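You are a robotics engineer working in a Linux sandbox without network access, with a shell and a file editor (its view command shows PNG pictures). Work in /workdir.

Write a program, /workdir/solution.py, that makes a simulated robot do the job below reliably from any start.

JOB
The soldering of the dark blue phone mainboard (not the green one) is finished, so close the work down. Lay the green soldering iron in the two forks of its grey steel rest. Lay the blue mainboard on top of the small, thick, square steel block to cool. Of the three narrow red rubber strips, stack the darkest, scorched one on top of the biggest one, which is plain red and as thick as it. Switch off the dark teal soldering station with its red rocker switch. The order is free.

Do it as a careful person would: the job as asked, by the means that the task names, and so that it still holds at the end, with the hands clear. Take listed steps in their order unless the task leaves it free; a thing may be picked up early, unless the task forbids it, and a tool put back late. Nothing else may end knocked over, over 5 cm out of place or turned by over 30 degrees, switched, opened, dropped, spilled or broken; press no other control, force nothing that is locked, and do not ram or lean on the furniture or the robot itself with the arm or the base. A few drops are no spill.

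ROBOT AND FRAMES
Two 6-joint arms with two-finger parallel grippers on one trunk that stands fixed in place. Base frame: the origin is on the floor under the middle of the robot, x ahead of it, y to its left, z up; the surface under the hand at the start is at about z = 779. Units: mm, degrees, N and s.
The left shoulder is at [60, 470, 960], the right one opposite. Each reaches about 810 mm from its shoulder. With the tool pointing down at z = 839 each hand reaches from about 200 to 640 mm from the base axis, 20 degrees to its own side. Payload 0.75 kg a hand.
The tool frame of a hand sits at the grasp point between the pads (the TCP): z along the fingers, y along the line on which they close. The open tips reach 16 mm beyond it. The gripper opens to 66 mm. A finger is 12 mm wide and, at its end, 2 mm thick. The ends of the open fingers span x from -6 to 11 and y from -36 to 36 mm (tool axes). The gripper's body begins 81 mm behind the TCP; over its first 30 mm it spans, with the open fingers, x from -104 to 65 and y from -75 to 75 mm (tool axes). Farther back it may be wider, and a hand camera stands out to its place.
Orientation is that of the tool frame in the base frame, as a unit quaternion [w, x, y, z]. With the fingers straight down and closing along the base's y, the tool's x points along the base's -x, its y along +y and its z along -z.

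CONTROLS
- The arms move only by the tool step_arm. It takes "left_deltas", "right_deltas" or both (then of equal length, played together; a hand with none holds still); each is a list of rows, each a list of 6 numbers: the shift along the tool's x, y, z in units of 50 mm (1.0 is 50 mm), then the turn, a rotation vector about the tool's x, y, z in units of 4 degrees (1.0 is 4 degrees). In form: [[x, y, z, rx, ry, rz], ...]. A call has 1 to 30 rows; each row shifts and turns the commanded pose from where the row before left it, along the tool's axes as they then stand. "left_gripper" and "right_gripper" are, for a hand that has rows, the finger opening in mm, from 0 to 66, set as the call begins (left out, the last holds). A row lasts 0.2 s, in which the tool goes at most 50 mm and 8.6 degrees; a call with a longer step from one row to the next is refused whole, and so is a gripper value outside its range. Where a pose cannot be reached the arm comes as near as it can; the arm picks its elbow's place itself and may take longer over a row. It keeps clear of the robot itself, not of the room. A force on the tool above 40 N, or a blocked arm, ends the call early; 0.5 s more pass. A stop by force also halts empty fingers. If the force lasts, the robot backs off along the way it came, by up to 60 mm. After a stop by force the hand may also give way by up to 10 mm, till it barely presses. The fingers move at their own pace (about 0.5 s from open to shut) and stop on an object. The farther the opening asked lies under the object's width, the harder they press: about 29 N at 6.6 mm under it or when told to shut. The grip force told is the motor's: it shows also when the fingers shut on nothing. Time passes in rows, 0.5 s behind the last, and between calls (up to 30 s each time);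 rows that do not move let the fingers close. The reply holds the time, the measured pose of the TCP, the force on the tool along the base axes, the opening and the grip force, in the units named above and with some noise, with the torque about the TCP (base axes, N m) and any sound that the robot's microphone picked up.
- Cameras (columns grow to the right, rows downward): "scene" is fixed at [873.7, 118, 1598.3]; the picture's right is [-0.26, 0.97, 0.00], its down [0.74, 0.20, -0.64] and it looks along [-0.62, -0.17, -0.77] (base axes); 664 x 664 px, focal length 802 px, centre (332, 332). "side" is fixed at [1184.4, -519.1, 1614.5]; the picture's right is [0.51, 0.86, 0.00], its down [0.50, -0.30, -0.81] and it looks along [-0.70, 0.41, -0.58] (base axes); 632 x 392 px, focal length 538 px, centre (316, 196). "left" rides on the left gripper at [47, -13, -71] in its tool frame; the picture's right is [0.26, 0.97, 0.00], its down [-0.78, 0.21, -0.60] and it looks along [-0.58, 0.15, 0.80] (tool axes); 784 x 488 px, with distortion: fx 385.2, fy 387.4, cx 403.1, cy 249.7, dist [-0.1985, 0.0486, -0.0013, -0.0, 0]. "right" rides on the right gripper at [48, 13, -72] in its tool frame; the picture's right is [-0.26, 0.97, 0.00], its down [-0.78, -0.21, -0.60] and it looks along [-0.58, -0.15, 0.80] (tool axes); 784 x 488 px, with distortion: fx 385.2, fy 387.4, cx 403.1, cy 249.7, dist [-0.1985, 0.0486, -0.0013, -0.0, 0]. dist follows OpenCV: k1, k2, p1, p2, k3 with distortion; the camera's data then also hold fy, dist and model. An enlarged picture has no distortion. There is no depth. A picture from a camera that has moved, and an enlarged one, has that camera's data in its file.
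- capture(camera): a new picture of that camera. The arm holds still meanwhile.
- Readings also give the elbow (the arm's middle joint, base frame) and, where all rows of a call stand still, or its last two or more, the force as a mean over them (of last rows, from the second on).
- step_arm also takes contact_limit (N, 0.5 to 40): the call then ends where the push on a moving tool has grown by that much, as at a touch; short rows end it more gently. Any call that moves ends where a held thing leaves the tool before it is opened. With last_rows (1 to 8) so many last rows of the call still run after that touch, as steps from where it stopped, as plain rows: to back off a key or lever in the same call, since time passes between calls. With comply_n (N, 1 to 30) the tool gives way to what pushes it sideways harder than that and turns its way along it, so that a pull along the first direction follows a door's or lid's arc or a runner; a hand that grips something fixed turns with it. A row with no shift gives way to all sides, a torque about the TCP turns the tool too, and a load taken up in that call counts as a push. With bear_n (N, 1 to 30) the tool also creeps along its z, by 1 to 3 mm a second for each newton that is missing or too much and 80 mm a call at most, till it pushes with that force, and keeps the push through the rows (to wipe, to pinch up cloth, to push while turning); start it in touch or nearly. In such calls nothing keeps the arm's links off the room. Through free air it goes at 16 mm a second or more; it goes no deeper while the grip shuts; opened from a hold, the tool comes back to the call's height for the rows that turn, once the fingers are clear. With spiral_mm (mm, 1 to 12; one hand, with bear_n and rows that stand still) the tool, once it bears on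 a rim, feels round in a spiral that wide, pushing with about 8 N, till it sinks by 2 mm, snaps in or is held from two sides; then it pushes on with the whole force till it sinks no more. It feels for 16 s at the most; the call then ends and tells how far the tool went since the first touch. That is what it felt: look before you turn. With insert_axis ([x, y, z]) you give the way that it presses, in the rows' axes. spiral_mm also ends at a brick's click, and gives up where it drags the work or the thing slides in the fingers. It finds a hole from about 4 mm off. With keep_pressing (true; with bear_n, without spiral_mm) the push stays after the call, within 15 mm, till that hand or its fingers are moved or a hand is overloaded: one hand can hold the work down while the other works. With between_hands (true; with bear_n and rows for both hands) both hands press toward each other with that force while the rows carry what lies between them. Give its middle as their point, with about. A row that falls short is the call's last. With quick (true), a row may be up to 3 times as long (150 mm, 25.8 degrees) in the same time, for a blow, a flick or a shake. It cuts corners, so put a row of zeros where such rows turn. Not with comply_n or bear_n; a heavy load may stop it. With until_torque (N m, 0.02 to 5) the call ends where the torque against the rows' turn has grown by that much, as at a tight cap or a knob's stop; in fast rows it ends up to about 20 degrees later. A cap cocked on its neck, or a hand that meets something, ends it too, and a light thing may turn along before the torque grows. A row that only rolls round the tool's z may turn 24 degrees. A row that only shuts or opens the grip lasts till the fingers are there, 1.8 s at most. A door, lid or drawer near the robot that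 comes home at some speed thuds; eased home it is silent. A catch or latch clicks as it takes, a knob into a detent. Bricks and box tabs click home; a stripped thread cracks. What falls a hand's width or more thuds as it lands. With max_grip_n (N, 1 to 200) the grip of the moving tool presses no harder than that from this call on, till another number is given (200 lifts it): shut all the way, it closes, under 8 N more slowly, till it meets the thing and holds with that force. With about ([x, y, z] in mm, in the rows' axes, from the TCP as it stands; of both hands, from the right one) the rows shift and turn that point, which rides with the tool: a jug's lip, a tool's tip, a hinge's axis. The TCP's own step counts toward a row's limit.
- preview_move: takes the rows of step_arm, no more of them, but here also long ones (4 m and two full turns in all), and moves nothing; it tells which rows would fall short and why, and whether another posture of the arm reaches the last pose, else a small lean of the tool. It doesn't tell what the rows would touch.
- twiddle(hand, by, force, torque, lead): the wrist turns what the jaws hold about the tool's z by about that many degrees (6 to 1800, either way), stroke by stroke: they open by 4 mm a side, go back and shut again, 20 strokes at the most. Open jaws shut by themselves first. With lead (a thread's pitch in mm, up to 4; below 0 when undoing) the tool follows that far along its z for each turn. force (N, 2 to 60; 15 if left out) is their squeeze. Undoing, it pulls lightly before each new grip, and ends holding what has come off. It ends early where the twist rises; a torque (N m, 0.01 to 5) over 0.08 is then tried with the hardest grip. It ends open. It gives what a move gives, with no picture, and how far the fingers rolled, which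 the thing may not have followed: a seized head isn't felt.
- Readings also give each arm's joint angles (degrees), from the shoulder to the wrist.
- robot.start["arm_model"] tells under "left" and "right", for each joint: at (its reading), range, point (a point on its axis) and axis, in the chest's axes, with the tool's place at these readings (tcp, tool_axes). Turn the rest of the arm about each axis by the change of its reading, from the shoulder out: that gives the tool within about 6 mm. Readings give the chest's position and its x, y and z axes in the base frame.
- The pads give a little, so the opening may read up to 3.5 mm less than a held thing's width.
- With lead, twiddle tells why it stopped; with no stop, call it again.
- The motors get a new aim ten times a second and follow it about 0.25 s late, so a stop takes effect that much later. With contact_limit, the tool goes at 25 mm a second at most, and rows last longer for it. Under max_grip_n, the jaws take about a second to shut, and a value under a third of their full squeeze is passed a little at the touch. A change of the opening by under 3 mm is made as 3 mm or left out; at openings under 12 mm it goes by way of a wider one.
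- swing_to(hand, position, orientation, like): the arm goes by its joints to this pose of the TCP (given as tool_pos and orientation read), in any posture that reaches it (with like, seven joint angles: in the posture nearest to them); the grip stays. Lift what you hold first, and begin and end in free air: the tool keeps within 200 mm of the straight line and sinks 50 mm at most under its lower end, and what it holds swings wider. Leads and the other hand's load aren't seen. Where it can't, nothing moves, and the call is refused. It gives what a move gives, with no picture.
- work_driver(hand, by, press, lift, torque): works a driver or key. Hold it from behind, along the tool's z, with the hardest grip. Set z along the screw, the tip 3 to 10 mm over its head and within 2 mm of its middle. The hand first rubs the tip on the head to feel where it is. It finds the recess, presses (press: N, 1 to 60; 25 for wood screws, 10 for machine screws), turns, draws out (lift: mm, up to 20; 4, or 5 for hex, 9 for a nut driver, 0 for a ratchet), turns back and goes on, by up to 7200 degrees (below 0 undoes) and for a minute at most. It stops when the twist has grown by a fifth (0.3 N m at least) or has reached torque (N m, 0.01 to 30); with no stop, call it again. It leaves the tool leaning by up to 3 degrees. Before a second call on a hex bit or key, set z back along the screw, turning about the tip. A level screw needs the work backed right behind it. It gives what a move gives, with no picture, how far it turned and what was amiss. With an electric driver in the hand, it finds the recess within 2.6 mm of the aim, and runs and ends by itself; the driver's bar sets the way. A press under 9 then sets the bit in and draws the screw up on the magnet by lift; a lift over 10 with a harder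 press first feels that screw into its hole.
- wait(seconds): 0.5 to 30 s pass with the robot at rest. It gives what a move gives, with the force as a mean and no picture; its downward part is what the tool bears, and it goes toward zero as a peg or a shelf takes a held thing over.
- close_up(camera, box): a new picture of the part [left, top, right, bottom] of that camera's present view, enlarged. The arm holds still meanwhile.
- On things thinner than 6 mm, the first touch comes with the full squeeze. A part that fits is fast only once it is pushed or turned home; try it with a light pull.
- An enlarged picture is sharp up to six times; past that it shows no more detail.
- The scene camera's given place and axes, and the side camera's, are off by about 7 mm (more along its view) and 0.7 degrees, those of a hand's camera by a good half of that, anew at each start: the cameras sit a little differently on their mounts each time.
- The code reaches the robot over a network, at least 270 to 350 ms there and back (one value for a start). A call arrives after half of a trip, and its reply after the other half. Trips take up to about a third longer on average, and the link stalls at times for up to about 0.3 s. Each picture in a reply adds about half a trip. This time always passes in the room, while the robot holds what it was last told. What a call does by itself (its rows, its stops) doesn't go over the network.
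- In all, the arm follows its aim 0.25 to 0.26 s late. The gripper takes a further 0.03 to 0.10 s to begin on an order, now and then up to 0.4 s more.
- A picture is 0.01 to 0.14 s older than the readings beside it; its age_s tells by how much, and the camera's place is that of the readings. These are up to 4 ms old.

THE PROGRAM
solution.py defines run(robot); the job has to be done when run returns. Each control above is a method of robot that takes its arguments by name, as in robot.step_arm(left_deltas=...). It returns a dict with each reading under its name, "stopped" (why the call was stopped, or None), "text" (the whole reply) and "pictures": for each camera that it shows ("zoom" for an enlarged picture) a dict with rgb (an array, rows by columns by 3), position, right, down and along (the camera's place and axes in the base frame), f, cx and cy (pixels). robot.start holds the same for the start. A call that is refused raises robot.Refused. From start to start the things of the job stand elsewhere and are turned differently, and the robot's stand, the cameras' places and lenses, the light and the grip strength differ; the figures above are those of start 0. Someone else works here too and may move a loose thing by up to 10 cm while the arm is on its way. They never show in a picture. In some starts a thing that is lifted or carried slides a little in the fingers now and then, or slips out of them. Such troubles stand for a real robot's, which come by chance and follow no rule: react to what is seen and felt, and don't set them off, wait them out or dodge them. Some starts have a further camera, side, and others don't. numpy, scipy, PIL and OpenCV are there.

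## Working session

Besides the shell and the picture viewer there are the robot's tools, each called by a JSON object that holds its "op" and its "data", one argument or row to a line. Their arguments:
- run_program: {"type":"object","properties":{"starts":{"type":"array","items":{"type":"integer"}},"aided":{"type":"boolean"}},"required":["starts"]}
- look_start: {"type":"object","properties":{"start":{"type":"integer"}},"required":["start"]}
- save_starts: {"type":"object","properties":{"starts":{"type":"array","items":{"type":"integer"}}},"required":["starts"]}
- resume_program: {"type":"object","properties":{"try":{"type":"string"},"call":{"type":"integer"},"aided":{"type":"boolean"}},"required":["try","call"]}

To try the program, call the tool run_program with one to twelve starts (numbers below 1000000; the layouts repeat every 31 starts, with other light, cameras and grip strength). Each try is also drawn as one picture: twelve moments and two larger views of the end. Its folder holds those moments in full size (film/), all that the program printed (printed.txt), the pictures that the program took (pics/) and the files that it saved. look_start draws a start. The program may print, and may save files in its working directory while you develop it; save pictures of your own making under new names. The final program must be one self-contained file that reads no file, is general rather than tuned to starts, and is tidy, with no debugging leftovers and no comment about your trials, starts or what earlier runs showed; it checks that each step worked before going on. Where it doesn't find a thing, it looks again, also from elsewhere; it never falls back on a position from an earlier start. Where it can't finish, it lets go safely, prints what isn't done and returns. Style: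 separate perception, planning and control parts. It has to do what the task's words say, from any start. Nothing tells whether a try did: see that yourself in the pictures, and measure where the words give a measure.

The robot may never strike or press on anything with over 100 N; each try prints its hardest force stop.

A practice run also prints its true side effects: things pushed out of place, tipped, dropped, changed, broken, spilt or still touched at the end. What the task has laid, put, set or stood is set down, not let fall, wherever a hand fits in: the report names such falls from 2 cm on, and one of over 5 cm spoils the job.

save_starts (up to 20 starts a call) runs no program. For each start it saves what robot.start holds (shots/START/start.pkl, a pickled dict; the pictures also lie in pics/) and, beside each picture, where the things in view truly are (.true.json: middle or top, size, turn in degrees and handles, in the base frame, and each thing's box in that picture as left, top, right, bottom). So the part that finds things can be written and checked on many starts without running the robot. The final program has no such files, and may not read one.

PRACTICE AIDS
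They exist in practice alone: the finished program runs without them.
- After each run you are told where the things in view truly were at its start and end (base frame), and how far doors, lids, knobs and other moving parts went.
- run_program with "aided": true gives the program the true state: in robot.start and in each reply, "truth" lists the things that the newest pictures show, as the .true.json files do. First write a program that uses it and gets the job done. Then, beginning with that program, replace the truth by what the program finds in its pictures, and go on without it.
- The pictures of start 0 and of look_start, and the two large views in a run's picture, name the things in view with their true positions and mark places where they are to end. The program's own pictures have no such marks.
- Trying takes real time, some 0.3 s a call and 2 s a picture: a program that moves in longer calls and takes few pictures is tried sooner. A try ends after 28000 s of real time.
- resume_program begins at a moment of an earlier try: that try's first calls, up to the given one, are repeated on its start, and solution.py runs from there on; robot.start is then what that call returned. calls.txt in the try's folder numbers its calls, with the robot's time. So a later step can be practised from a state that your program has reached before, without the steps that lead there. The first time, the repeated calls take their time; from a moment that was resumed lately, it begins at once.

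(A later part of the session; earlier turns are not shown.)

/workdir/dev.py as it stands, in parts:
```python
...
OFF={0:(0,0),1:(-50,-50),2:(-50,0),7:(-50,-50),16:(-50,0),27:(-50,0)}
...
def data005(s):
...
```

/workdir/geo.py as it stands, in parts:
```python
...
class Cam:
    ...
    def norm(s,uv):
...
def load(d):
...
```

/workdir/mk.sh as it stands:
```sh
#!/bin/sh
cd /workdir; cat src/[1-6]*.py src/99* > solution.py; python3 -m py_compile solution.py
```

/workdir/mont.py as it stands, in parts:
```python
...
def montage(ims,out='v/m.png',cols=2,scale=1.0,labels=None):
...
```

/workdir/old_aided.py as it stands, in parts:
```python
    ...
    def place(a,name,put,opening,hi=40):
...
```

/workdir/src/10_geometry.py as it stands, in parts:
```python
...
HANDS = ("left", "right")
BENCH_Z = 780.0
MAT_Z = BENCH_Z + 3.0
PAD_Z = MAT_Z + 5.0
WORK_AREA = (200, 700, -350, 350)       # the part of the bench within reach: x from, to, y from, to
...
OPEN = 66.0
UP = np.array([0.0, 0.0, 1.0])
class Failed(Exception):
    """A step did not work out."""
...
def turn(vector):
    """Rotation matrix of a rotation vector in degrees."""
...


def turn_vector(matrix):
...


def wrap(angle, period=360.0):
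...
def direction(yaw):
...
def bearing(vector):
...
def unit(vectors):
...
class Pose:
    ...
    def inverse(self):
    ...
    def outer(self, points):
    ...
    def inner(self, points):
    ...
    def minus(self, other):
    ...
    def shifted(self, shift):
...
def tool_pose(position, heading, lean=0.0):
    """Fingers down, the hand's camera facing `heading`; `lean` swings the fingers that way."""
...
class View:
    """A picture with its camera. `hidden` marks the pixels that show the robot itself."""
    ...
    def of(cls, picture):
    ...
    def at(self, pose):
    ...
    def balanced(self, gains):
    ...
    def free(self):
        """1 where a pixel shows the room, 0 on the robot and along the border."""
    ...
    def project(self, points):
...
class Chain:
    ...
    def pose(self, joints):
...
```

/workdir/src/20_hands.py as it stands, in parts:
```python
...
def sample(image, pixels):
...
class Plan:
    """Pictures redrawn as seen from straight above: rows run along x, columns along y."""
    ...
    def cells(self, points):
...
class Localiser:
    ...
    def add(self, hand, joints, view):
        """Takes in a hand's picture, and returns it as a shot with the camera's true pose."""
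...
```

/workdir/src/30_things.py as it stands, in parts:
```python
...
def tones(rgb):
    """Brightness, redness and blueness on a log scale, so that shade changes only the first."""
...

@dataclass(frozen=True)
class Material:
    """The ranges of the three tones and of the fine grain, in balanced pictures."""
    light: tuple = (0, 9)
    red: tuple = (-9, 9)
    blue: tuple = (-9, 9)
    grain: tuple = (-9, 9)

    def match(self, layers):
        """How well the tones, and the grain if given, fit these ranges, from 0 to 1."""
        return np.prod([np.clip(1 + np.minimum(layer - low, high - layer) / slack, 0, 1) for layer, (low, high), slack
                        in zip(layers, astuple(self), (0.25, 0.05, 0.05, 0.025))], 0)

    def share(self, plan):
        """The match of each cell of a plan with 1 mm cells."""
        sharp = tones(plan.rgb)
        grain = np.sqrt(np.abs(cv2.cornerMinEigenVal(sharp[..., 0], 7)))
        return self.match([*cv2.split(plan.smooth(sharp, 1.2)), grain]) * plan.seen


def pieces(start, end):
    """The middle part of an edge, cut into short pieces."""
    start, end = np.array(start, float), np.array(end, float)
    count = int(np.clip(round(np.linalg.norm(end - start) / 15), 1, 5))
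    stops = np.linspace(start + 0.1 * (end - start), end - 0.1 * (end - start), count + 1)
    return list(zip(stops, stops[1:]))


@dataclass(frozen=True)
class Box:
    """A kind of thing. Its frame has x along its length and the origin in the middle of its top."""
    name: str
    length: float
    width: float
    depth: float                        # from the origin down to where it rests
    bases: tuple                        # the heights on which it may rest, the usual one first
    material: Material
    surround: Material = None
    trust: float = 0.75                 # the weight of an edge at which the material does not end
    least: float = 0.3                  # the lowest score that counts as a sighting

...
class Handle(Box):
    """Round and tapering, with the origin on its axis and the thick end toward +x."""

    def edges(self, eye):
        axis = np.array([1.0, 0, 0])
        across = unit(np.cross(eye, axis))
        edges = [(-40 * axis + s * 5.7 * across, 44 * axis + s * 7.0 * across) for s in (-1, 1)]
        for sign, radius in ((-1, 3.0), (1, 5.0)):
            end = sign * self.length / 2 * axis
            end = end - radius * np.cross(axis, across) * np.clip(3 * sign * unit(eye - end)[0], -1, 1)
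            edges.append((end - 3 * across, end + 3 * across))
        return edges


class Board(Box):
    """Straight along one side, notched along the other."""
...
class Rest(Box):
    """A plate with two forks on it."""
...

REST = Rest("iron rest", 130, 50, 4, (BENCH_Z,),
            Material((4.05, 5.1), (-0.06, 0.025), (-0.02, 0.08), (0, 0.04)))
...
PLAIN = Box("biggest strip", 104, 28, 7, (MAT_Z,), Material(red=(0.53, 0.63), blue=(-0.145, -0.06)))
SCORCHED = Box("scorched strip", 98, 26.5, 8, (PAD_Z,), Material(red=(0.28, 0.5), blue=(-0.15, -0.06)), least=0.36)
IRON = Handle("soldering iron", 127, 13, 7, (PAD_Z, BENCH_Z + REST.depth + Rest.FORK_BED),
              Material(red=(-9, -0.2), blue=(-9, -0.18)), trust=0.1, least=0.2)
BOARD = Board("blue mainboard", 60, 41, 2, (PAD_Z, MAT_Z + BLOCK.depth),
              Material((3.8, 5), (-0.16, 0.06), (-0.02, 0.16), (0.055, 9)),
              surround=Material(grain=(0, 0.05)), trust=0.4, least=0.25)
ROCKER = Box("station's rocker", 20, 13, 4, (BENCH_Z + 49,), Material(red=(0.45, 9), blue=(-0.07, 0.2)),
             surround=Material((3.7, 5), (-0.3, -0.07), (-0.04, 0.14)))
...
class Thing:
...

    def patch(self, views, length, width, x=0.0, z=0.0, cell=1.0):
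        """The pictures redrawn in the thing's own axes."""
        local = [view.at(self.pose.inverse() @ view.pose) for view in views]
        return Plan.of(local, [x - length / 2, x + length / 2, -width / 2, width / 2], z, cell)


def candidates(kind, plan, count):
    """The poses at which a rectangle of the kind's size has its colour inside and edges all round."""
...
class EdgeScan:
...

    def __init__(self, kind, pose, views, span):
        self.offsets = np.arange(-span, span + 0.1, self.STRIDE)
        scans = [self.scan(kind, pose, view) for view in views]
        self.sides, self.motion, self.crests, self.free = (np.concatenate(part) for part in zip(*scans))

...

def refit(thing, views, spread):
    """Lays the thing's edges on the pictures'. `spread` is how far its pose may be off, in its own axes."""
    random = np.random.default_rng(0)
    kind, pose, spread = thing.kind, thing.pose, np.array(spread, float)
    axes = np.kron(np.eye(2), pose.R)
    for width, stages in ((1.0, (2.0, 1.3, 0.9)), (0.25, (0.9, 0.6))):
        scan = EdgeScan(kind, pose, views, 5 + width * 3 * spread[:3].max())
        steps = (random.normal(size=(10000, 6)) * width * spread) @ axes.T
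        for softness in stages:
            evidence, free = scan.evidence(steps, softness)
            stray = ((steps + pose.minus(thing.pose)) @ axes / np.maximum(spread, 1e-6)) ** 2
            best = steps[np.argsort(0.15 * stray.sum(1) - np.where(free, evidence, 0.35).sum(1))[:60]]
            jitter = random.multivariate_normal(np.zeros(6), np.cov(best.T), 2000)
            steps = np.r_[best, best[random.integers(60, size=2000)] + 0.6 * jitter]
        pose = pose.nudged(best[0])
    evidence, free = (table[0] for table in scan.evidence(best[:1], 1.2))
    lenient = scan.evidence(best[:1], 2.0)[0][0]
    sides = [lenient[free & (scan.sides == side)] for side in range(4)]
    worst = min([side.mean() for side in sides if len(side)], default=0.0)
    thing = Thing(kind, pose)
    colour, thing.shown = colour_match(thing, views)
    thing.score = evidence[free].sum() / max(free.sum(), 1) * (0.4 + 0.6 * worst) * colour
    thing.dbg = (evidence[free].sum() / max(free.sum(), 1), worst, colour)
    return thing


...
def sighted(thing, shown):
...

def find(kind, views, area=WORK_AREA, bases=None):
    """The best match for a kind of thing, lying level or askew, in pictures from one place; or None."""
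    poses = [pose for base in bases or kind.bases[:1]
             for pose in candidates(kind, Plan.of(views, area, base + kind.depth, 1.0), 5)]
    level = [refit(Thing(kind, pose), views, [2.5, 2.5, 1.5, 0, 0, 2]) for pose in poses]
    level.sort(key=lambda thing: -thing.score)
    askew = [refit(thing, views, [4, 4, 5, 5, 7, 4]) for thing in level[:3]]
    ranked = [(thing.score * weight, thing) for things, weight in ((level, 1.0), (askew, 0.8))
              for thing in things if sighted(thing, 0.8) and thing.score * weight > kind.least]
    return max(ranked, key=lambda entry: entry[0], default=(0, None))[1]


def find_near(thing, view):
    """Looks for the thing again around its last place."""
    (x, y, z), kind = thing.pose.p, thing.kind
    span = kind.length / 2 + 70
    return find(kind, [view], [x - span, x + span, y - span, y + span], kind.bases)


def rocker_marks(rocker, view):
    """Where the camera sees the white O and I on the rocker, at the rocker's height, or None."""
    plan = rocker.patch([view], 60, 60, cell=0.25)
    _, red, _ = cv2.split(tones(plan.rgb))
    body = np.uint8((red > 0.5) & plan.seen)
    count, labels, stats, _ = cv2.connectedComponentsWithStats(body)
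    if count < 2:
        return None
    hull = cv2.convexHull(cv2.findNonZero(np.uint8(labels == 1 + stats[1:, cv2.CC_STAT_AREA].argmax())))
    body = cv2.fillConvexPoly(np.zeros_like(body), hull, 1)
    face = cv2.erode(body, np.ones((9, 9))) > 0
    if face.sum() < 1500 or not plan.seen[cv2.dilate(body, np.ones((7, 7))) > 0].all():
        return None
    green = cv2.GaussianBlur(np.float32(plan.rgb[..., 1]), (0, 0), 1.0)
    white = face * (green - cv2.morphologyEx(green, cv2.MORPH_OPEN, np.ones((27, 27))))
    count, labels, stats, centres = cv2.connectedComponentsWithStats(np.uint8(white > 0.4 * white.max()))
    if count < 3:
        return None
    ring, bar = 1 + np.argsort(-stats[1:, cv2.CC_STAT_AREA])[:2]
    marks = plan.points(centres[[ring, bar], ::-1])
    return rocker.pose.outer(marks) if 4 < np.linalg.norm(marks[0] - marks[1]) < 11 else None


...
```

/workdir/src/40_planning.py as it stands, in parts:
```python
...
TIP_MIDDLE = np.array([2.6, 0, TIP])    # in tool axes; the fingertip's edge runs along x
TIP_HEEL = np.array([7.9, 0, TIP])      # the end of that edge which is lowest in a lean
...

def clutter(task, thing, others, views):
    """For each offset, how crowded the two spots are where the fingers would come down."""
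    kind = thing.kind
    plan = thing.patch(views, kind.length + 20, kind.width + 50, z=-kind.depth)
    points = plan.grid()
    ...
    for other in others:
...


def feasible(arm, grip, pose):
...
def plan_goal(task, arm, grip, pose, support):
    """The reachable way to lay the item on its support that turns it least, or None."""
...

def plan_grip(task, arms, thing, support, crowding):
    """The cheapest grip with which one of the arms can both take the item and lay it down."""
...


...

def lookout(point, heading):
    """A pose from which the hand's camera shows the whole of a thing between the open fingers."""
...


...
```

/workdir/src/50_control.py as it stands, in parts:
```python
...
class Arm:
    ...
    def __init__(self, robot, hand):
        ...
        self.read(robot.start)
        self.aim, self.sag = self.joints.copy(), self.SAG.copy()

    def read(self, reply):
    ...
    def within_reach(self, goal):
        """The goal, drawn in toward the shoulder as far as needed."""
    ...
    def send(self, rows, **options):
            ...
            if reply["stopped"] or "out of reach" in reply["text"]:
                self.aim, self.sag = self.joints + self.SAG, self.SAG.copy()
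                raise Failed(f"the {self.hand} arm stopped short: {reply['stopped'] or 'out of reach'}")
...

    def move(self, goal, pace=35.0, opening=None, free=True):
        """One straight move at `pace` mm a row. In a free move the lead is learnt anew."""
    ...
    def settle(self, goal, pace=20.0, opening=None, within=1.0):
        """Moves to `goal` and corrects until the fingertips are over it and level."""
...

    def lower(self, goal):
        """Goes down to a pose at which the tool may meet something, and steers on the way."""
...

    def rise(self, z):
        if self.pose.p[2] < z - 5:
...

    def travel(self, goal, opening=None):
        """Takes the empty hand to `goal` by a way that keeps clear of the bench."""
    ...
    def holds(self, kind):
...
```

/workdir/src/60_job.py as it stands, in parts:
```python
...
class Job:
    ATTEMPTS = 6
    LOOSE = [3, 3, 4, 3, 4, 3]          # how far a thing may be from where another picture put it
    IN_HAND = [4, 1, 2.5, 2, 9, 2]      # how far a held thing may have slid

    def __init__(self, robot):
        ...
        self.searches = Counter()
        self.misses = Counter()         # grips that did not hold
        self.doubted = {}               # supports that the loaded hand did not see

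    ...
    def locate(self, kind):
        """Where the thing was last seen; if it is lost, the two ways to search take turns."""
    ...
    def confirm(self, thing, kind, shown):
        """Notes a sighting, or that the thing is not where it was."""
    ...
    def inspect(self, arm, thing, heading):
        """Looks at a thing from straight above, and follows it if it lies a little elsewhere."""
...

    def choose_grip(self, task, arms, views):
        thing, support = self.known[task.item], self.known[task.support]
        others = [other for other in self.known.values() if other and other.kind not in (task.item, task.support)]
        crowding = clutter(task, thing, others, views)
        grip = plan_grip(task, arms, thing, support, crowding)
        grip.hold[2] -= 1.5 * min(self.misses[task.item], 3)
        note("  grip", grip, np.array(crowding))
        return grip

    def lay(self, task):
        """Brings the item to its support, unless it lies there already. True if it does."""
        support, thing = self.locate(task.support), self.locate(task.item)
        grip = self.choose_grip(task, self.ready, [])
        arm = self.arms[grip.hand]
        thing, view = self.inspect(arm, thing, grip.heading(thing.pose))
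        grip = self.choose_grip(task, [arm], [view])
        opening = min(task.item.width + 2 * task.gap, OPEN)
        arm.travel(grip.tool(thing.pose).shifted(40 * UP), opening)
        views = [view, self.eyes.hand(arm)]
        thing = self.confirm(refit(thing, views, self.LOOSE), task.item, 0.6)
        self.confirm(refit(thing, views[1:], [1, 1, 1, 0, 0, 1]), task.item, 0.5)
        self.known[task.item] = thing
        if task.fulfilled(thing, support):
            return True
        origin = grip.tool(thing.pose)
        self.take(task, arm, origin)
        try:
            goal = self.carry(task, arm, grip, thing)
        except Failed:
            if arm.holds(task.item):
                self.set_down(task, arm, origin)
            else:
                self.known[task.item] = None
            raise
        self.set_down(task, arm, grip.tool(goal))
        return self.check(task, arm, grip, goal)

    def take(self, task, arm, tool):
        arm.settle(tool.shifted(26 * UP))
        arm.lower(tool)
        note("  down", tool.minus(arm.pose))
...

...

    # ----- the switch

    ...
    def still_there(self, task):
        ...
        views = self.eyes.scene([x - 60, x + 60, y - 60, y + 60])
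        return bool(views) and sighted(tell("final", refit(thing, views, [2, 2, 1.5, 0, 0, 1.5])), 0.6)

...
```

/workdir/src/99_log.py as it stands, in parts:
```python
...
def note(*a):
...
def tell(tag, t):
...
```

View /workdir/v/m.png

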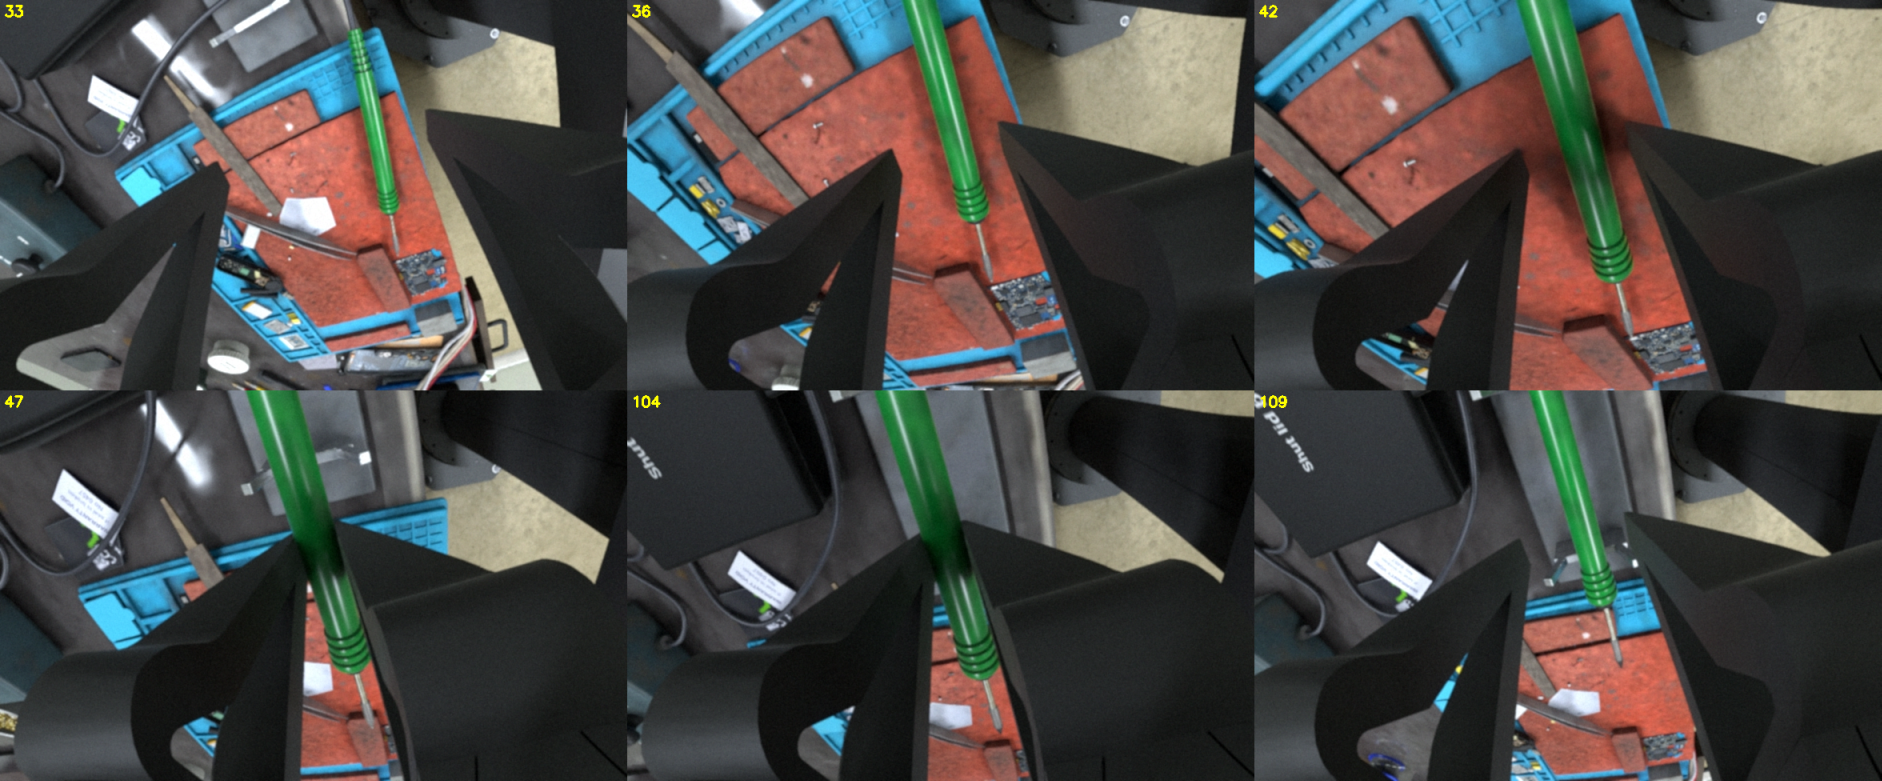

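```bash
cd /workdir && cat >> dev.py <<'E'

def seen(run):
    """{call: balanced hand view with the pose used}, things, LOG"""
    L,P=load(run); V,T=pickle.load(open(run+'/seen.pkl','rb'))[:2]; out={}
    for p in P:
        if p['i'] in V and p['cam'] in HANDS and not p['zoom']:
            pp,R,hid,mean=V[p['i']]; v=View.of(p['pic']).at(Pose(pp,R))
            v.hidden=np.unpackbits(hid)[:v.rgb.shape[0]*v.rgb.shape[1]].reshape(v.rgb.shape[:2])>0
            out[p['i']]=v.balanced(mean/v.rgb.reshape(-1,3).mean(0))
    return out,T,L
E
cat > hfit.py <<'E'
from dev import *
def profile(views,c,yaw):
    # per view: silhouette edge rays for stations along axis
    d=direction(yaw); out=[]
    for n,v in enumerate(views):
        for s in np.arange(-60,61,4.):
            m=c+s*d; a=unit(np.cross(d,m-v.pose.p)); o=np.arange(-13,13.01,0.1)
            px=v.project(m+o[:,None]*a)
            if not (sample(v.free().astype(np.float32),px)>0.99).all() or ((m-v.pose.p)@v.pose.R[:,2])<0.6*np.linalg.norm(m-v.pose.p): continue
            if np.linalg.norm(m-v.pose.p)>230: continue
            t=tones(np.stack([sample(v.rgb[...,k].astype(np.float32),px) for k in range(3)],-1))
            g=(t[:,1]<-0.2)&(t[:,2]<-0.18)
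            if g.sum()<50: continue
            i,j=np.nonzero(g)[0][[0,-1]]
            if i<20 or j>240: continue
            blur=max(0.45,0.8*np.linalg.norm(m-v.pose.p)/v.focal[0])/0.1
            st=np.linalg.norm(gaussian_filter1d(t,blur,axis=0,order=1)*[1,1.5,1],axis=1)
            i=i-15+st[i-15:i+15].argmax(); j=j-15+st[j-15:j+15].argmax()
            out.append((n,s,v.pose.p,unit(m+o[i]*a-v.pose.p),unit(m+o[j]*a-v.pose.p)))
    return out
def solve(out,c,yaw):
    d=direction(yaw); e=direction(yaw+90)
    def dist(x):
        p=c+x[0]*e+x[1]*UP; dd=unit(d+x[2]*e/100+x[3]*UP/100); r=[]
        for n,s,eye,a,b in out:
            r.append([ (p-eye)@unit(np.cross(dd,k)) for k in (a,b)])
        return np.array(r)
    x=least_squares(lambda x:dist(x).sum(1)/2,np.zeros(4),loss='soft_l1',f_scale=0.3).x
    D=dist(x); return x,D
for s in (0,1,2,7,16,27):
    S,H=data005(s); c=np.array([315.5+OFF[s][0],-25.5+OFF[s][1],795])
    for hand in HANDS:
        vs=[v for i,h,v in H if h==hand]
        out=profile(vs,c,79)
        if len(set(o[0] for o in out))<3: continue
        x,D=solve(out,c,79); ss=np.array([o[1] for o in out]); r=np.abs(D[:,0]-D[:,1])/2
        print(s,hand,len(set(o[0] for o in out)),x,'rms %.2f'%(D.sum(1)/2).std(),np.array([np.median(r[ss==k]) if (ss==k).any() else 0 for k in np.arange(-60,61,8.)]))
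V,T,L=seen('runs/008_start0')
for calls in ([33,36,42],[65,67,73],[88,90,97]):
    c=np.array([315.5,-23,795]); out=profile([V[k] for k in calls],c,79)
    x,D=solve(out,c,79); ss=np.array([o[1] for o in out]); r=np.abs(D[:,0]-D[:,1])/2
    print(calls,x,'rms %.2f'%(D.sum(1)/2).std(),np.array([np.median(r[ss==k]) if (ss==k).any() else 0 for k in np.arange(-60,61,8.)]))
E
python3 hfit.py
```

```text
1 left 3 [ 0.2 -1.7  0.9  4.7] rms 0.10 [0.  0.  0.  0.  0.  0.  0.  0.  0.  0.  6.  5.8 5.9 6.1 6.8 7.3]
1 right 5 [ 0.7 -0.9  0.2 -0.4] rms 0.27 [3.6 3.4 3.8 4.6 5.3 5.7 5.5 5.6 5.6 5.6 5.7 5.7 5.8 5.9 6.3 6.6]
2 left 4 [ 1.  -0.5 -0.6  1.6] rms 0.19 [0.  0.  0.  0.  0.  6.  5.6 5.2 5.7 5.7 5.8 5.9 5.9 5.9 6.7 7.3]
2 right 4 [ 1.1 -0.1 -0.8  2.3] rms 0.26 [3.6 3.4 4.7 4.3 5.2 5.8 5.5 5.5 5.6 5.6 5.7 5.7 5.8 5.9 6.3 0. ]
7 right 4 [ 101.2 1014.1  241.  2277.9] rms 0.25 [0.  4.3 2.  1.9 0.  0.  0.  0.  0.  0.  0.  0.  0.  0.  0.  0. ]
16 left 3 [ 4.2 -0.2  0.3  0.9] rms 0.14 [0.  0.  0.  0.  0.  0.  0.  5.3 5.8 5.7 5.7 5.8 5.8 6.1 0.  0. ]
16 right 4 [ 4.2  3.5  1.2 -9.4] rms 0.26 [2.7 3.  4.4 4.3 5.  5.5 5.4 5.4 5.5 5.5 5.6 5.8 5.9 5.9 6.3 0. ]
27 left 4 [-3.5 -1.  -0.2  3.2] rms 0.19 [0.  0.  0.  0.  5.6 6.1 5.8 5.4 5.7 5.8 5.8 5.9 5.8 5.9 6.7 7.3]
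27 right 4 [-3.2  2.5 -0.3 -4. ] rms 0.31 [3.3 3.3 4.6 4.1 5.1 5.7 5.4 5.4 5.5 5.5 5.5 5.5 5.7 5.7 6.2 7.2]
[33, 36, 42] [ 1.1 -8.9 -1.3  4.8] rms 0.26 [3.7 3.7 4.2 4.4 5.4 6.  6.  6.  6.  6.  6.1 6.2 6.1 6.4 6.9 7.2]
[65, 67, 73] [ 2.8 -4.1 -0.6  4. ] rms 0.30 [4.4 2.9 4.  4.2 4.6 5.8 5.8 5.8 5.9 5.9 6.  5.8 6.  6.3 6.9 6.9]
[88, 90, 97] [ 1.6 -1.7 -2.2  3.8] rms 0.41 [3.9 2.7 3.9 4.1 5.7 5.5 5.6 5.7 5.7 5.7 5.7 5.8 5.8 5.7 6.8 6.4]
```

```bash
cd /workdir && cat > outl.py <<'E'
from dev import *
V,T,L=seen('runs/008_start0')
ims=[]
for k,c,yaw in ((129,[361.5,128,796],89),(131,[361.5,128,796],89),(148,[415,226,798],175.5),(206,[415,226,798],175.5)):
    t=Thing(SCORCHED,Pose(np.array(c,float),turn(yaw*UP)))
    p=t.patch([V[k]],130,56,cell=0.15); im=p.rgb[...,::-1].copy()
    a=np.int32(p.cells([[-49,-13.25],[49,13.25]])); cv2.rectangle(im,tuple(a[0][::-1].tolist()),tuple(a[1][::-1].tolist()),(0,255,255),1)
    ims.append(im)
montage(ims,cols=4,scale=1)
E
python3 outl.py
```

```text
(no output)
```

View /workdir/v/m.png

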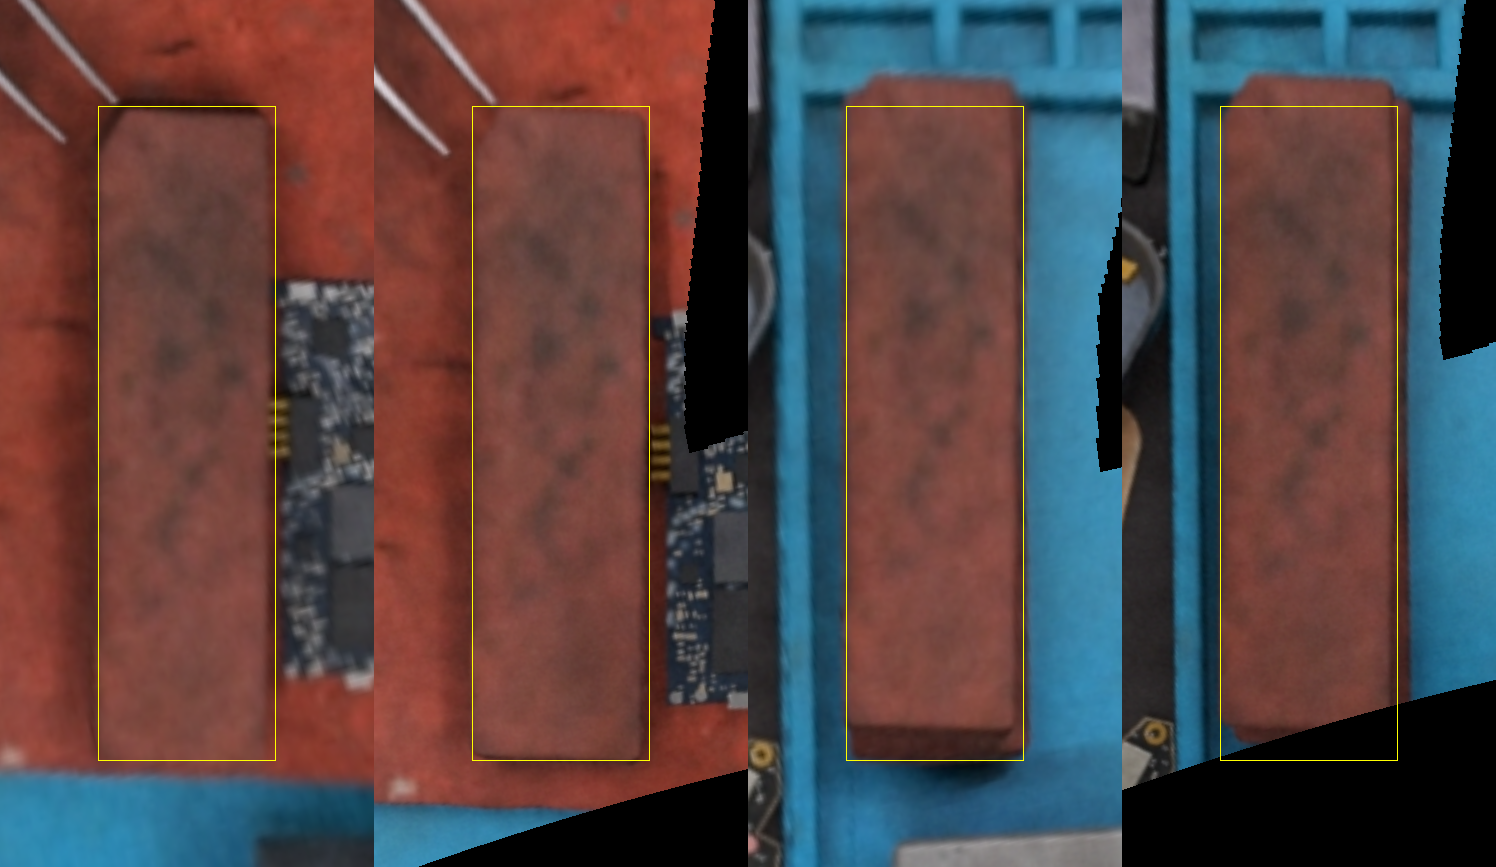

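```bash
cd /workdir && python3 - <<'E'
import re
def sub(f,a,b,n=1):
    s=open(f).read(); assert s.count(a)>=1,(f,a); open(f,'w').write(s.replace(a,b,n))
f='src/30_things.py'
sub(f,'''    """Round and tapering, with the origin on its axis and the thick end toward +x."""''','''    """Round, with the origin on its axis and the thick end toward +x."""''')
sub(f,"edges = [(-40 * axis + s * 5.7 * across, 44 * axis + s * 7.0 * across) for s in (-1, 1)]",
"""stretches = ((-30, 5.5), (48, 5.9)), ((-56, 3.6), (-34, 4.8)), ((51, 6.8), (61, 7.2))
        edges = [tuple(x * axis + side * radius * across for x, radius in ends) for ends in stretches for side in (-1, 1)]""")
sub(f,"edges.append((end - 3 * across, end + 3 * across))","edges.insert(2, (end - 3 * across, end + 3 * across))")
sub(f,'''SCORCHED = Box("scorched strip", 98, 26.5, 8, (PAD_Z,), ''','''SCORCHED = Box("scorched strip", 97.5, 26, 8, (PAD_Z, MAT_Z + PLAIN.depth), ''')
sub(f,'''127, 13, 7, (PAD_Z''','''127, 12, 6.3, (PAD_Z''')
E
cat > tlev.py <<'E'
from dev import *
V,T,L=seen('runs/008_start0')
def show(tag,t): print(tag,t.kind.name,t.pose.p,'yaw %.0f tilt %.0f score %.2f shown %.2f'%(t.yaw,t.tilt,t.score,t.shown),'(%.2f %.2f %.2f)'%t.dbg)
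for kind,sets,c,yaw in ((IRON,([33],[33,36],[42],[65],[65,67],[73],[88,90],[97]),[314.5,-22,794.3],79),(IRON,([109,111],[111]),[343,-159,810],90),
  (SCORCHED,([129],[129,131],[135]),[361.5,128,796],89),(SCORCHED,([148],[146,148],[204,206]),[415,226,798],175.5),
  (BOARD,([150],[150,152],[158]),[323.5,138.5,790],88),(BOARD,([196],[194,196]),[332,218,805],90)):
    for ks in sets:
        t=Thing(kind,Pose(np.array(c,float),turn(yaw*UP))); vs=[V[k] for k in ks]
        a=refit(t,vs,[2.5,2.5,1,0,0,2]); show(f'{ks} level',a); show('      askew',refit(a,vs,[4,4,5,5,7,4]))
E
python3 tlev.py
```

```text
[33] level soldering iron [314.6 -22.6 795.6] yaw 78 tilt 0 score 0.95 shown 1.00 (0.97 0.97 1.00)
      askew soldering iron [314.7 -23.  795.8] yaw 78 tilt 3 score 0.96 shown 1.00 (0.97 0.97 1.00)
[33, 36] level soldering iron [314.5 -20.7 793.4] yaw 78 tilt 0 score 0.69 shown 1.00 (0.92 0.59 1.00)
      askew soldering iron [314.3 -22.2 789.5] yaw 78 tilt 0 score 0.54 shown 1.00 (0.92 0.32 1.00)
[42] level soldering iron [313.9 -20.3 793.8] yaw 78 tilt 0 score 0.98 shown 0.74 (0.99 0.99 1.00)
      askew soldering iron [314.  -20.6 793.3] yaw 78 tilt 1 score 0.98 shown 0.74 (0.99 0.99 1.00)
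[65] level soldering iron [312.8 -22.5 795.3] yaw 79 tilt 0 score 0.95 shown 1.00 (0.97 0.96 1.00)
      askew soldering iron [312.8 -22.5 795.7] yaw 78 tilt 1 score 0.96 shown 1.00 (0.98 0.97 1.00)
[65, 67] level soldering iron [312.6 -22.5 794.2] yaw 79 tilt 0 score 0.91 shown 1.00 (0.96 0.90 1.00)
      askew soldering iron [312.6 -22.8 793.5] yaw 79 tilt 1 score 0.89 shown 1.00 (0.97 0.87 1.00)
[73] level soldering iron [312.4 -20.9 794. ] yaw 78 tilt 0 score 0.98 shown 0.75 (0.99 0.99 1.00)
      askew soldering iron [312.4 -21.5 793.7] yaw 78 tilt 1 score 0.98 shown 0.75 (0.99 0.99 1.00)
[88, 90] level soldering iron [314.6 -19.4 794.6] yaw 78 tilt 0 score 0.93 shown 1.00 (0.97 0.95 1.00)
      askew soldering iron [314.5 -18.9 791.9] yaw 78 tilt 3 score 0.95 shown 1.00 (0.97 0.97 1.00)
[97] level soldering iron [315.  -19.3 794.1] yaw 78 tilt 0 score 0.98 shown 0.76 (0.99 0.99 1.00)
      askew soldering iron [315.  -20.9 792.4] yaw 78 tilt 3 score 0.99 shown 0.75 (0.99 0.99 1.00)
[109, 111] level soldering iron [ 343.3 -156.2  809.6] yaw 89 tilt 0 score 0.63 shown 1.00 (0.94 0.45 1.00)
      askew soldering iron [ 343.2 -158.3  808.1] yaw 89 tilt 5 score 0.94 shown 1.00 (0.96 0.97 1.00)
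[111] level soldering iron [ 343.4 -158.8  810.7] yaw 89 tilt 0 score 0.85 shown 1.00 (0.93 0.85 1.00)
      askew soldering iron [ 343.2 -158.1  807.9] yaw 89 tilt 4 score 0.94 shown 1.00 (0.96 0.97 1.00)
[129] level scorched strip [362.1 128.7 795.7] yaw 89 tilt 0 score 0.50 shown 1.00 (0.81 0.48 0.90)
      askew scorched strip [361.8 129.8 794.1] yaw 88 tilt 4 score 0.70 shown 1.00 (0.88 0.82 0.90)
[129, 131] level scorched strip [361.9 128.6 795.8] yaw 89 tilt 0 score 0.52 shown 1.00 (0.81 0.59 0.85)
      askew scorched strip [361.7 128.  798.6] yaw 89 tilt 9 score 0.63 shown 1.00 (0.82 0.81 0.86)
[135] level scorched strip [362.5 127.2 796.2] yaw 89 tilt 0 score 0.68 shown 1.00 (0.85 0.78 0.92)
      askew scorched strip [362.7 127.  794.4] yaw 89 tilt 4 score 0.68 shown 1.00 (0.85 0.78 0.92)
[148] level scorched strip [419.5 226.1 798.9] yaw 175 tilt 0 score 0.58 shown 1.00 (0.78 0.71 0.91)
      askew scorched strip [419.4 226.3 805.3] yaw 176 tilt 5 score 0.60 shown 1.00 (0.87 0.70 0.85)
[146, 148] level scorched strip [413.9 226.  799.2] yaw 176 tilt 0 score 0.43 shown 1.00 (0.76 0.37 0.91)
      askew scorched strip [413.9 226.5 802.9] yaw 176 tilt 5 score 0.61 shown 1.00 (0.82 0.70 0.91)
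[204, 206] level scorched strip [420.3 226.1 798.2] yaw 175 tilt 0 score 0.54 shown 1.00 (0.74 0.71 0.88)
      askew scorched strip [414.8 226.3 801.4] yaw 175 tilt 7 score 0.69 shown 1.00 (0.86 0.88 0.87)
[150] level blue mainboard [323.7 139.3 790.1] yaw 88 tilt 0 score 0.66 shown 1.00 (0.96 0.97 0.70)
      askew blue mainboard [323.5 139.2 789.4] yaw 88 tilt 1 score 0.66 shown 1.00 (0.96 0.96 0.70)
[150, 152] level blue mainboard [323.5 138.5 790.1] yaw 88 tilt 0 score 0.67 shown 1.00 (0.93 0.94 0.75)
      askew blue mainboard [323.6 138.9 789.8] yaw 88 tilt 1 score 0.67 shown 1.00 (0.93 0.93 0.75)
[158] level blue mainboard [323.5 138.4 790.4] yaw 88 tilt 0 score 0.61 shown 1.00 (0.98 0.98 0.63)
      askew blue mainboard [323.3 138.8 791.3] yaw 88 tilt 1 score 0.61 shown 1.00 (0.98 0.98 0.63)
[196] level blue mainboard [332.9 217.5 805.3] yaw 89 tilt 0 score 0.48 shown 1.00 (0.85 0.84 0.63)
      askew blue mainboard [332.9 217.  804. ] yaw 89 tilt 2 score 0.49 shown 1.00 (0.85 0.84 0.63)
[194, 196] level blue mainboard [331.9 217.7 805.1] yaw 89 tilt 0 score 0.43 shown 1.00 (0.81 0.78 0.61)
      askew blue mainboard [332.6 216.5 802.1] yaw 88 tilt 2 score 0.46 shown 1.00 (0.80 0.82 0.65)
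```

```bash
cd /workdir && cat > ed.py <<'E'
def sub(f,a,b,n=1):
    s=open(f).read(); assert s.count(a)>=1,(f,a); open(f,'w').write(s.replace(a,b,n))
def cut(f,a,b,new):
    "replace from the start of a up to the start of b"
    s=open(f).read(); i=s.index(a); j=s.index(b,i+1) if b else len(s); open(f,'w').write(s[:i]+new+s[j:])
E
python3 - <<'E'
from ed import *
f='/workdir/src/30_things.py'
cut(f,'REST = Rest(','ROCKER = Box','''REST = Rest("iron rest", 130, 50, 4, (BENCH_Z, PAD_Z),
            Material((4.05, 5.1), (-0.06, 0.025), (-0.02, 0.08), (0, 0.04)), least=0.25)
BLOCK = Box("steel block", 39, 39, 20, (MAT_Z, PAD_Z),
            Material((4.6, 9), (-0.04, 0.06), (-0.07, 0.04), (0, 0.035)), least=0.42)
PLAIN = Box("biggest strip", 104, 28, 7, (MAT_Z, PAD_Z), Material(red=(0.53, 0.63), blue=(-0.145, -0.06)))
SCORCHED = Box("scorched strip", 97.5, 26, 8, (PAD_Z, MAT_Z),
               Material(red=(0.28, 0.5), blue=(-0.15, -0.06)), least=0.34)
IRON = Handle("soldering iron", 127, 12, 6.3, (PAD_Z, MAT_Z, BENCH_Z + REST.depth + Rest.FORK_BED),
              Material(red=(-9, -0.2), blue=(-9, -0.18)), trust=0.1)
BOARD = Board("blue mainboard", 60, 41, 2, (PAD_Z, MAT_Z, MAT_Z + BLOCK.depth),
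              Material((3.8, 5), (-0.16, 0.06), (-0.02, 0.16), (0.055, 9)),
              surround=Material(grain=(0, 0.05)), trust=0.4, least=0.25)
''')
sub(f,'''    def patch(self, views,''','''    def covering(self, view):
        """The view with the pixels that show this thing marked as hidden."""
        kind = self.kind
        xs = np.linspace(-kind.length / 2 - 2, kind.length / 2 + 2, 20)
        points = self.pose.outer(list(product(xs, np.array([-1, 1]) * (kind.width / 2 + 2), (0, -kind.depth))))
        ahead = unit(view.pose.inner(points))[:, 2] > 0.5
        hidden = np.uint8(view.hidden)
        cv2.fillConvexPoly(hidden, cv2.convexHull(np.int32(view.project(points[ahead]))), 1)
        return replace(view, hidden=hidden > 0)

    def patch(self, views,''')
cut(f,'def find(kind','def rocker_marks','''def find(kind, views, area=WORK_AREA, bases=None):
    """The best match for a kind of thing, lying level or askew, in pictures from one place; or None."""
    level = []
    for base in bases or kind.bases[:1]:
        poses = candidates(kind, Plan.of(views, area, base + kind.depth, 1.0), 3 if bases else 5)
        weight = 1.0 if base == kind.bases[0] else 0.9
        level += [(refit(Thing(kind, pose), views, LEVEL), weight) for pose in poses]
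    level.sort(key=lambda entry: -entry[0].score)
    askew = [(refit(thing, views, ASKEW), 0.6) for thing, _ in level[:2]]
    ranked = [(thing.score * weight, thing) for thing, weight in level + askew
              if sighted(thing, 0.8) and thing.score * weight > 0.8 * kind.least]
    return max(ranked, key=lambda entry: entry[0], default=(0, None))[1]


def find_near(thing, view):
    """Looks for the thing again around its last place."""
    (x, y, _), kind = thing.pose.p, thing.kind
    span = kind.length / 2 + 70
    return find(kind, [view], [x - span, x + span, y - span, y + span], kind.bases)


''')
sub(f,'''def refit(thing''','''LEVEL, ASKEW, IN_HAND = (2.5, 2.5, 0, 0, 0, 2), (4, 4, 5, 5, 7, 4), (4, 1, 2, 2, 9, 2)      # spreads for refit


def refit(thing''')

f='/workdir/src/40_planning.py'
cut(f,'@dataclass(frozen=True)\nclass Task','def clutter','''@dataclass(frozen=True)
class Task:
    """Lay `item` on `support`."""
    words: str
    item: Box
    support: Box
    seat: float                         # the height of the seat over the support's origin
    middle: float                       # the place along the item that goes over that origin
    offsets: tuple                      # where along the item it may be gripped
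    gap: float                          # between the item and each open finger
    clearance: float                    # between the fingertips and what the item lies on
    seek: float                         # how much deeper they may go to find that surface
    force: float
    carry_z: float                      # the height of the item's underside on the way
    looks: tuple                        # places (ahead, aside) from which the loaded hand sees the support
    slack: tuple                        # allowed along, across and in degrees

    @property
    def period(self):
        return 90 if self.support.length == self.support.width else 180

    @property
    def opening(self):
        return min(self.item.width + 2 * self.gap, OPEN)

    def goals(self, support):
        centre = support.pose.p + (self.seat + self.item.depth) * UP
        yaws = support.yaw + np.arange(0, 360, self.period)
        return [Pose(centre - self.middle * direction(yaw), turn(yaw * UP)) for yaw in yaws]

    def fulfilled(self, thing, support):
        along, across, height = self.goals(support)[0].R.T @ (thing.pose.outer([self.middle, 0, 0]) - support.pose.p)
        height -= self.seat + self.item.depth
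        errors = np.abs([along, across, wrap(thing.yaw - support.yaw, self.period)])
        note("  placed", np.array([along, across, height, errors[2], thing.tilt]))
        return bool((errors <= self.slack).all() and abs(height) < 9 and thing.tilt < 10)


IRON_TASK = Task("the iron in its rest", IRON, REST, seat=Rest.FORK_BED, middle=8,
                 offsets=(10, 0, 20, -10), gap=10, clearance=1.2, seek=0, force=200,
                 carry_z=829, looks=((-55, 0), (55, 0)), slack=(14, 10, 10))
STRIP_TASK = Task("the scorched strip on the biggest one", SCORCHED, PLAIN, seat=0, middle=0,
                  offsets=(0, -11, 11, -22, 22, -33, 33), gap=6.5, clearance=1.8, seek=0, force=14,
                  carry_z=824, looks=((-30, -48), (-30, 48)), slack=(12, 5, 8))
BOARD_TASK = Task("the mainboard on the block", BOARD, BLOCK, seat=0, middle=0,
                  offsets=(0, -6, 6, -14, 14), gap=8, clearance=0, seek=6, force=14,
                  carry_z=824, looks=((-70, 0), (5, -60), (5, 60)), slack=(7, 7, 45))


@dataclass
class Grip:
    hand: str
    hold: np.ndarray                    # the fingertips' middle in the thing's frame
    facing: int                         # 1 if the hand's camera looks along the thing's x, else -1
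    lean: float

    def heading(self, pose):
        return bearing(self.facing * pose.R[:, 0])

    def tool(self, pose):
        """The tool's pose when it holds a thing that has the given pose."""
        tool = tool_pose(pose.outer(self.hold), self.heading(pose), self.lean)
        tips = tool.R @ TIP_MIDDLE
        return tool.shifted(-np.r_[tips[:2], tool.R[2] @ TIP_HEEL])


''')
cut(f,'def plan_grip','def lookout','''def plan_look(task, grip, start, goal):
    """Where the tool stops to show its camera the support, and the cost of going by way of it.

    A stop toward the bench's near edge costs more, since a thing that slips there falls far."""
    tool, heading = grip.tool(goal), grip.heading(goal)
    axes = np.array([direction(heading), direction(heading + 90)])
    options = []
    for look in task.looks:
        stop = tool.shifted(np.array(look) @ axes + (task.carry_z + task.item.depth - goal.p[2]) * UP)
        way = np.linalg.norm((stop.p - start.p)[:2]) + np.linalg.norm(look)
        options.append((stop, way / 200 + max(min(start.p[0], tool.p[0]) - stop.p[0], 0) / 20))
    return min(options, key=lambda option: option[1])


def plan_grip(task, arms, thing, support, crowding):
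    """The cheapest grip with which one of the arms can both take the item and lay it down."""
    options = []
    for lean in (0, 12, 25):
        for arm, (offset, crowd), facing in product(arms, zip(task.offsets, crowding), (1, -1)):
            grip = Grip(arm.hand, np.array([offset, 0, task.clearance - task.item.depth], float), facing, lean)
            goal = feasible(arm, grip, thing.pose) and plan_goal(task, arm, grip, thing.pose, support)
            if goal:
                reach = sum(np.linalg.norm(pose.p - arm.chain.pivots[0]) for pose in (thing.pose, goal))
                cost = crowd + ((offset - task.offsets[0]) / 33) ** 2 + 0.005 * offset * facing + reach / 400
                options.append((cost + plan_look(task, grip, grip.tool(thing.pose), goal)[1], grip))
        if options:
            return min(options, key=lambda option: option[0])[1]
    raise Failed(f"no hand can bring the {thing.kind.name} to the {support.kind.name}")


''')

f='/workdir/src/50_control.py'
sub(f,"self.aim, self.sag = self.joints + self.SAG, self.SAG.copy()","self.aim, self.sag = self.joints.copy(), self.SAG.copy()")
cut(f,'    def lower(self','    def rise','''    def touch(self, goal, above, beyond, firm):
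        """Steps down from `above` the goal to `beyond` it, until something holds the tool back by `firm` mm.

        Returns the height over the goal at which that happens, or None."""
        self.move(goal.shifted((above + 5) * UP), 6)
        lags = []
        for height in np.linspace(above, -beyond, int(np.ceil((above + beyond) / 1.7)) + 1):
            self.move(goal.shifted(height * UP), 3, free=False)
            lags.append(self.pose.p[2] - goal.p[2] - height)
            if lags[-1] - min(lags + [1.0]) > firm:
                note("  touch", np.array(lags), "at %.1f" % (self.pose.p[2] - goal.p[2]), goal.minus(self.pose))
                return self.pose.p[2] - goal.p[2]
        note("  no touch", np.array(lags), "at %.1f" % (self.pose.p[2] - goal.p[2]), goal.minus(self.pose))
        return None

''')

f='/workdir/src/60_job.py'
cut(f,'    LOOSE = [','\n    def __init__','')
cut(f,'    def choose_grip','    # ----- the switch','''    def choose_grip(self, task, arms, views):
        thing, support = self.known[task.item], self.known[task.support]
        others = [other for other in self.known.values() if other and other is not thing]
        crowding = np.add(clutter(task, thing, others, views), [self.misses[task, offset] for offset in task.offsets])
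        grip = plan_grip(task, arms, thing, support, crowding)
        note("  grip", grip, np.array(crowding))
        return grip

    def lay(self, task):
        """Brings the item to its support, unless it lies there already. True if it does."""
        support, thing = self.locate(task.support), self.locate(task.item)
        grip = self.choose_grip(task, self.ready, [])
        arm = self.arms[grip.hand]
        if np.linalg.norm(thing.pose.p - support.pose.p) > task.support.length / 2 + 10:
            goal = plan_goal(task, arm, grip, thing.pose, support)
            support, _ = self.inspect(arm, support, grip.heading(goal))
        thing, view = self.inspect(arm, thing, grip.heading(thing.pose))
        if task.fulfilled(thing, support):
            return True
        grip = self.choose_grip(task, [arm], [view])
        origin = self.take(task, arm, grip)
        try:
            goal = self.carry(task, arm, grip)
        except Failed:
            if arm.holds(task.item):
                self.set_down(task, arm, origin)
            else:
                self.known[task.item] = None
            raise
        if not self.set_down(task, arm, grip.tool(goal)):
            self.known[task.support] = None
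        thing, _ = self.inspect(arm, Thing(task.item, goal), grip.heading(goal))
        return task.fulfilled(thing, self.locate(task.support))

    def follow(self, arm, kind):
        """Checks with a new picture that the thing is still under the hand, and just where."""
        return self.confirm(refit(self.known[kind], [self.eyes.hand(arm)], LEVEL), kind, 0.4)

    def take(self, task, arm, grip):
        """Grips the item without pressing on what it lies on. Returns the tool's pose."""
        arm.travel(grip.tool(self.known[task.item].pose).shifted(40 * UP), task.opening)
        tool = grip.tool(self.follow(arm, task.item).pose)
        arm.settle(tool.shifted(26 * UP))
        tool = grip.tool(self.follow(arm, task.item).pose)
        floor = arm.touch(tool, 7, task.seek + 2 * self.misses[task], firm=1.3)
        if floor is not None:
            if floor > 5:
                self.misses[task, grip.hold[0]] += 3
                raise Failed(f"something is in the fingers' way beside the {task.item.name}")
            tool = tool.shifted((floor + task.clearance) * UP)
            arm.move(tool.shifted(12 * UP), 6)
            arm.touch(tool, 3, 0, firm=1.3)
        self.follow(arm, task.item)
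        arm.grip(0, task.force)
        note("  shut", arm.opening, arm.squeeze)
        if not arm.holds(task.item):
            self.misses.update([task, (task, grip.hold[0])])
            arm.grip(task.opening)
            raise Failed(f"the fingers missed the {task.item.name}")
        return arm.pose

    def feel(self, task, arm, grip, held):
        """Checks that the item is still in the fingers, and where.

        Returns its pose in tool axes, and the picture with the item marked as hidden."""
        if not arm.holds(task.item):
            raise Failed(f"the {task.item.name} slipped out")
        view = self.eyes.hand(arm)
        thing = tell("held", refit(Thing(task.item, arm.pose @ held), [view], IN_HAND))
        if sighted(thing, 0.4):
            held = arm.pose.inverse() @ thing.pose
            grip.hold[:2] = held.inner(TIP_MIDDLE)[:2]
            note("  hold", held.inner(TIP_MIDDLE), turn_vector(grip.tool(Pose(np.zeros(3), np.eye(3))).R @ held.R), arm.opening)
        return held, Thing(task.item, arm.pose @ held).covering(view)

    def carry(self, task, arm, grip):
        """Brings the gripped item over its support, and returns the pose in which it is to lie."""
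        thing, support = self.known[task.item], self.known[task.support]
        held = arm.pose.inverse() @ thing.pose
        arm.move(arm.pose.shifted(max(task.carry_z + task.item.depth - thing.pose.p[2], 15) * UP), 8)
        if not arm.holds(task.item):
            raise Failed(f"the {task.item.name} stayed behind")
        goal = plan_goal(task, arm, grip, thing.pose, support)
        if goal is None:
            raise Failed(f"the {task.support.name} is out of reach")
        stop, _ = plan_look(task, grip, arm.pose, goal)
        for pose in plan_approach(task, arm.pose, stop, support):
            arm.move(arm.within_reach(pose), 14)
        held, view = self.feel(task, arm, grip, held)
        support = self.recheck(support, view)
        goal = plan_goal(task, arm, grip, goal, support)
        if goal is None:
            raise Failed(f"the {task.support.name} is out of reach")
        hover = (task.carry_z + task.item.depth - goal.p[2]) * UP
        arm.settle(grip.tool(goal).shifted(hover), 10, within=1.5)
        self.feel(task, arm, grip, held)
        return goal

    def recheck(self, support, view):
        """The support as the loaded hand sees it. Unseen, it counts only if a search found it there again."""
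        seen = tell("peek", refit(support, [view], LEVEL))
        doubted = self.doubted.get(support.kind)
        if not sighted(seen, 0.2):
            if doubted and np.linalg.norm(doubted.pose.p - support.pose.p) < 6:
                return support
            self.doubted[support.kind] = support
        return self.confirm(seen, support.kind, 0.2)

    def set_down(self, task, arm, tool):
        """Lowers the held item until it rests, and lets go. False if it met nothing on the way."""
        arm.settle(Pose(np.r_[tool.p[:2], max(arm.pose.p[2], tool.p[2] + 15)], tool.R), 10)
        met = arm.touch(tool, 4, 8, firm=2.2)
        arm.grip(task.opening)
        arm.move(arm.pose.shifted(40 * UP), 8)
        return met is not None

''')
sub(f,"[2, 2, 1.5, 0, 0, 1.5]","LEVEL")
sub(f,"# grips that did not hold","# grips that failed, by task and by task and offset")
f='/workdir/src/40_planning.py'
sub(f,'def plan_grip','''def plan_approach(task, start, stop, support):
    """The tool's poses up to `stop`. The iron is first lined up with the forks, clear of their prongs."""
    if task.support is not REST:
        return [stop]
    away = (stop.p - support.pose.p) * [1, 1, 0]
    return [stop.shifted(55 * unit(away)), stop]


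def plan_grip''')
sub(f,"def plan_approach(task, start, stop, support)","def plan_approach(task, stop, support)")
sub('/workdir/src/60_job.py',"plan_approach(task, arm.pose, stop, support)","plan_approach(task, stop, support)")
E
./mk.sh && echo ok
```

```text
ok
```

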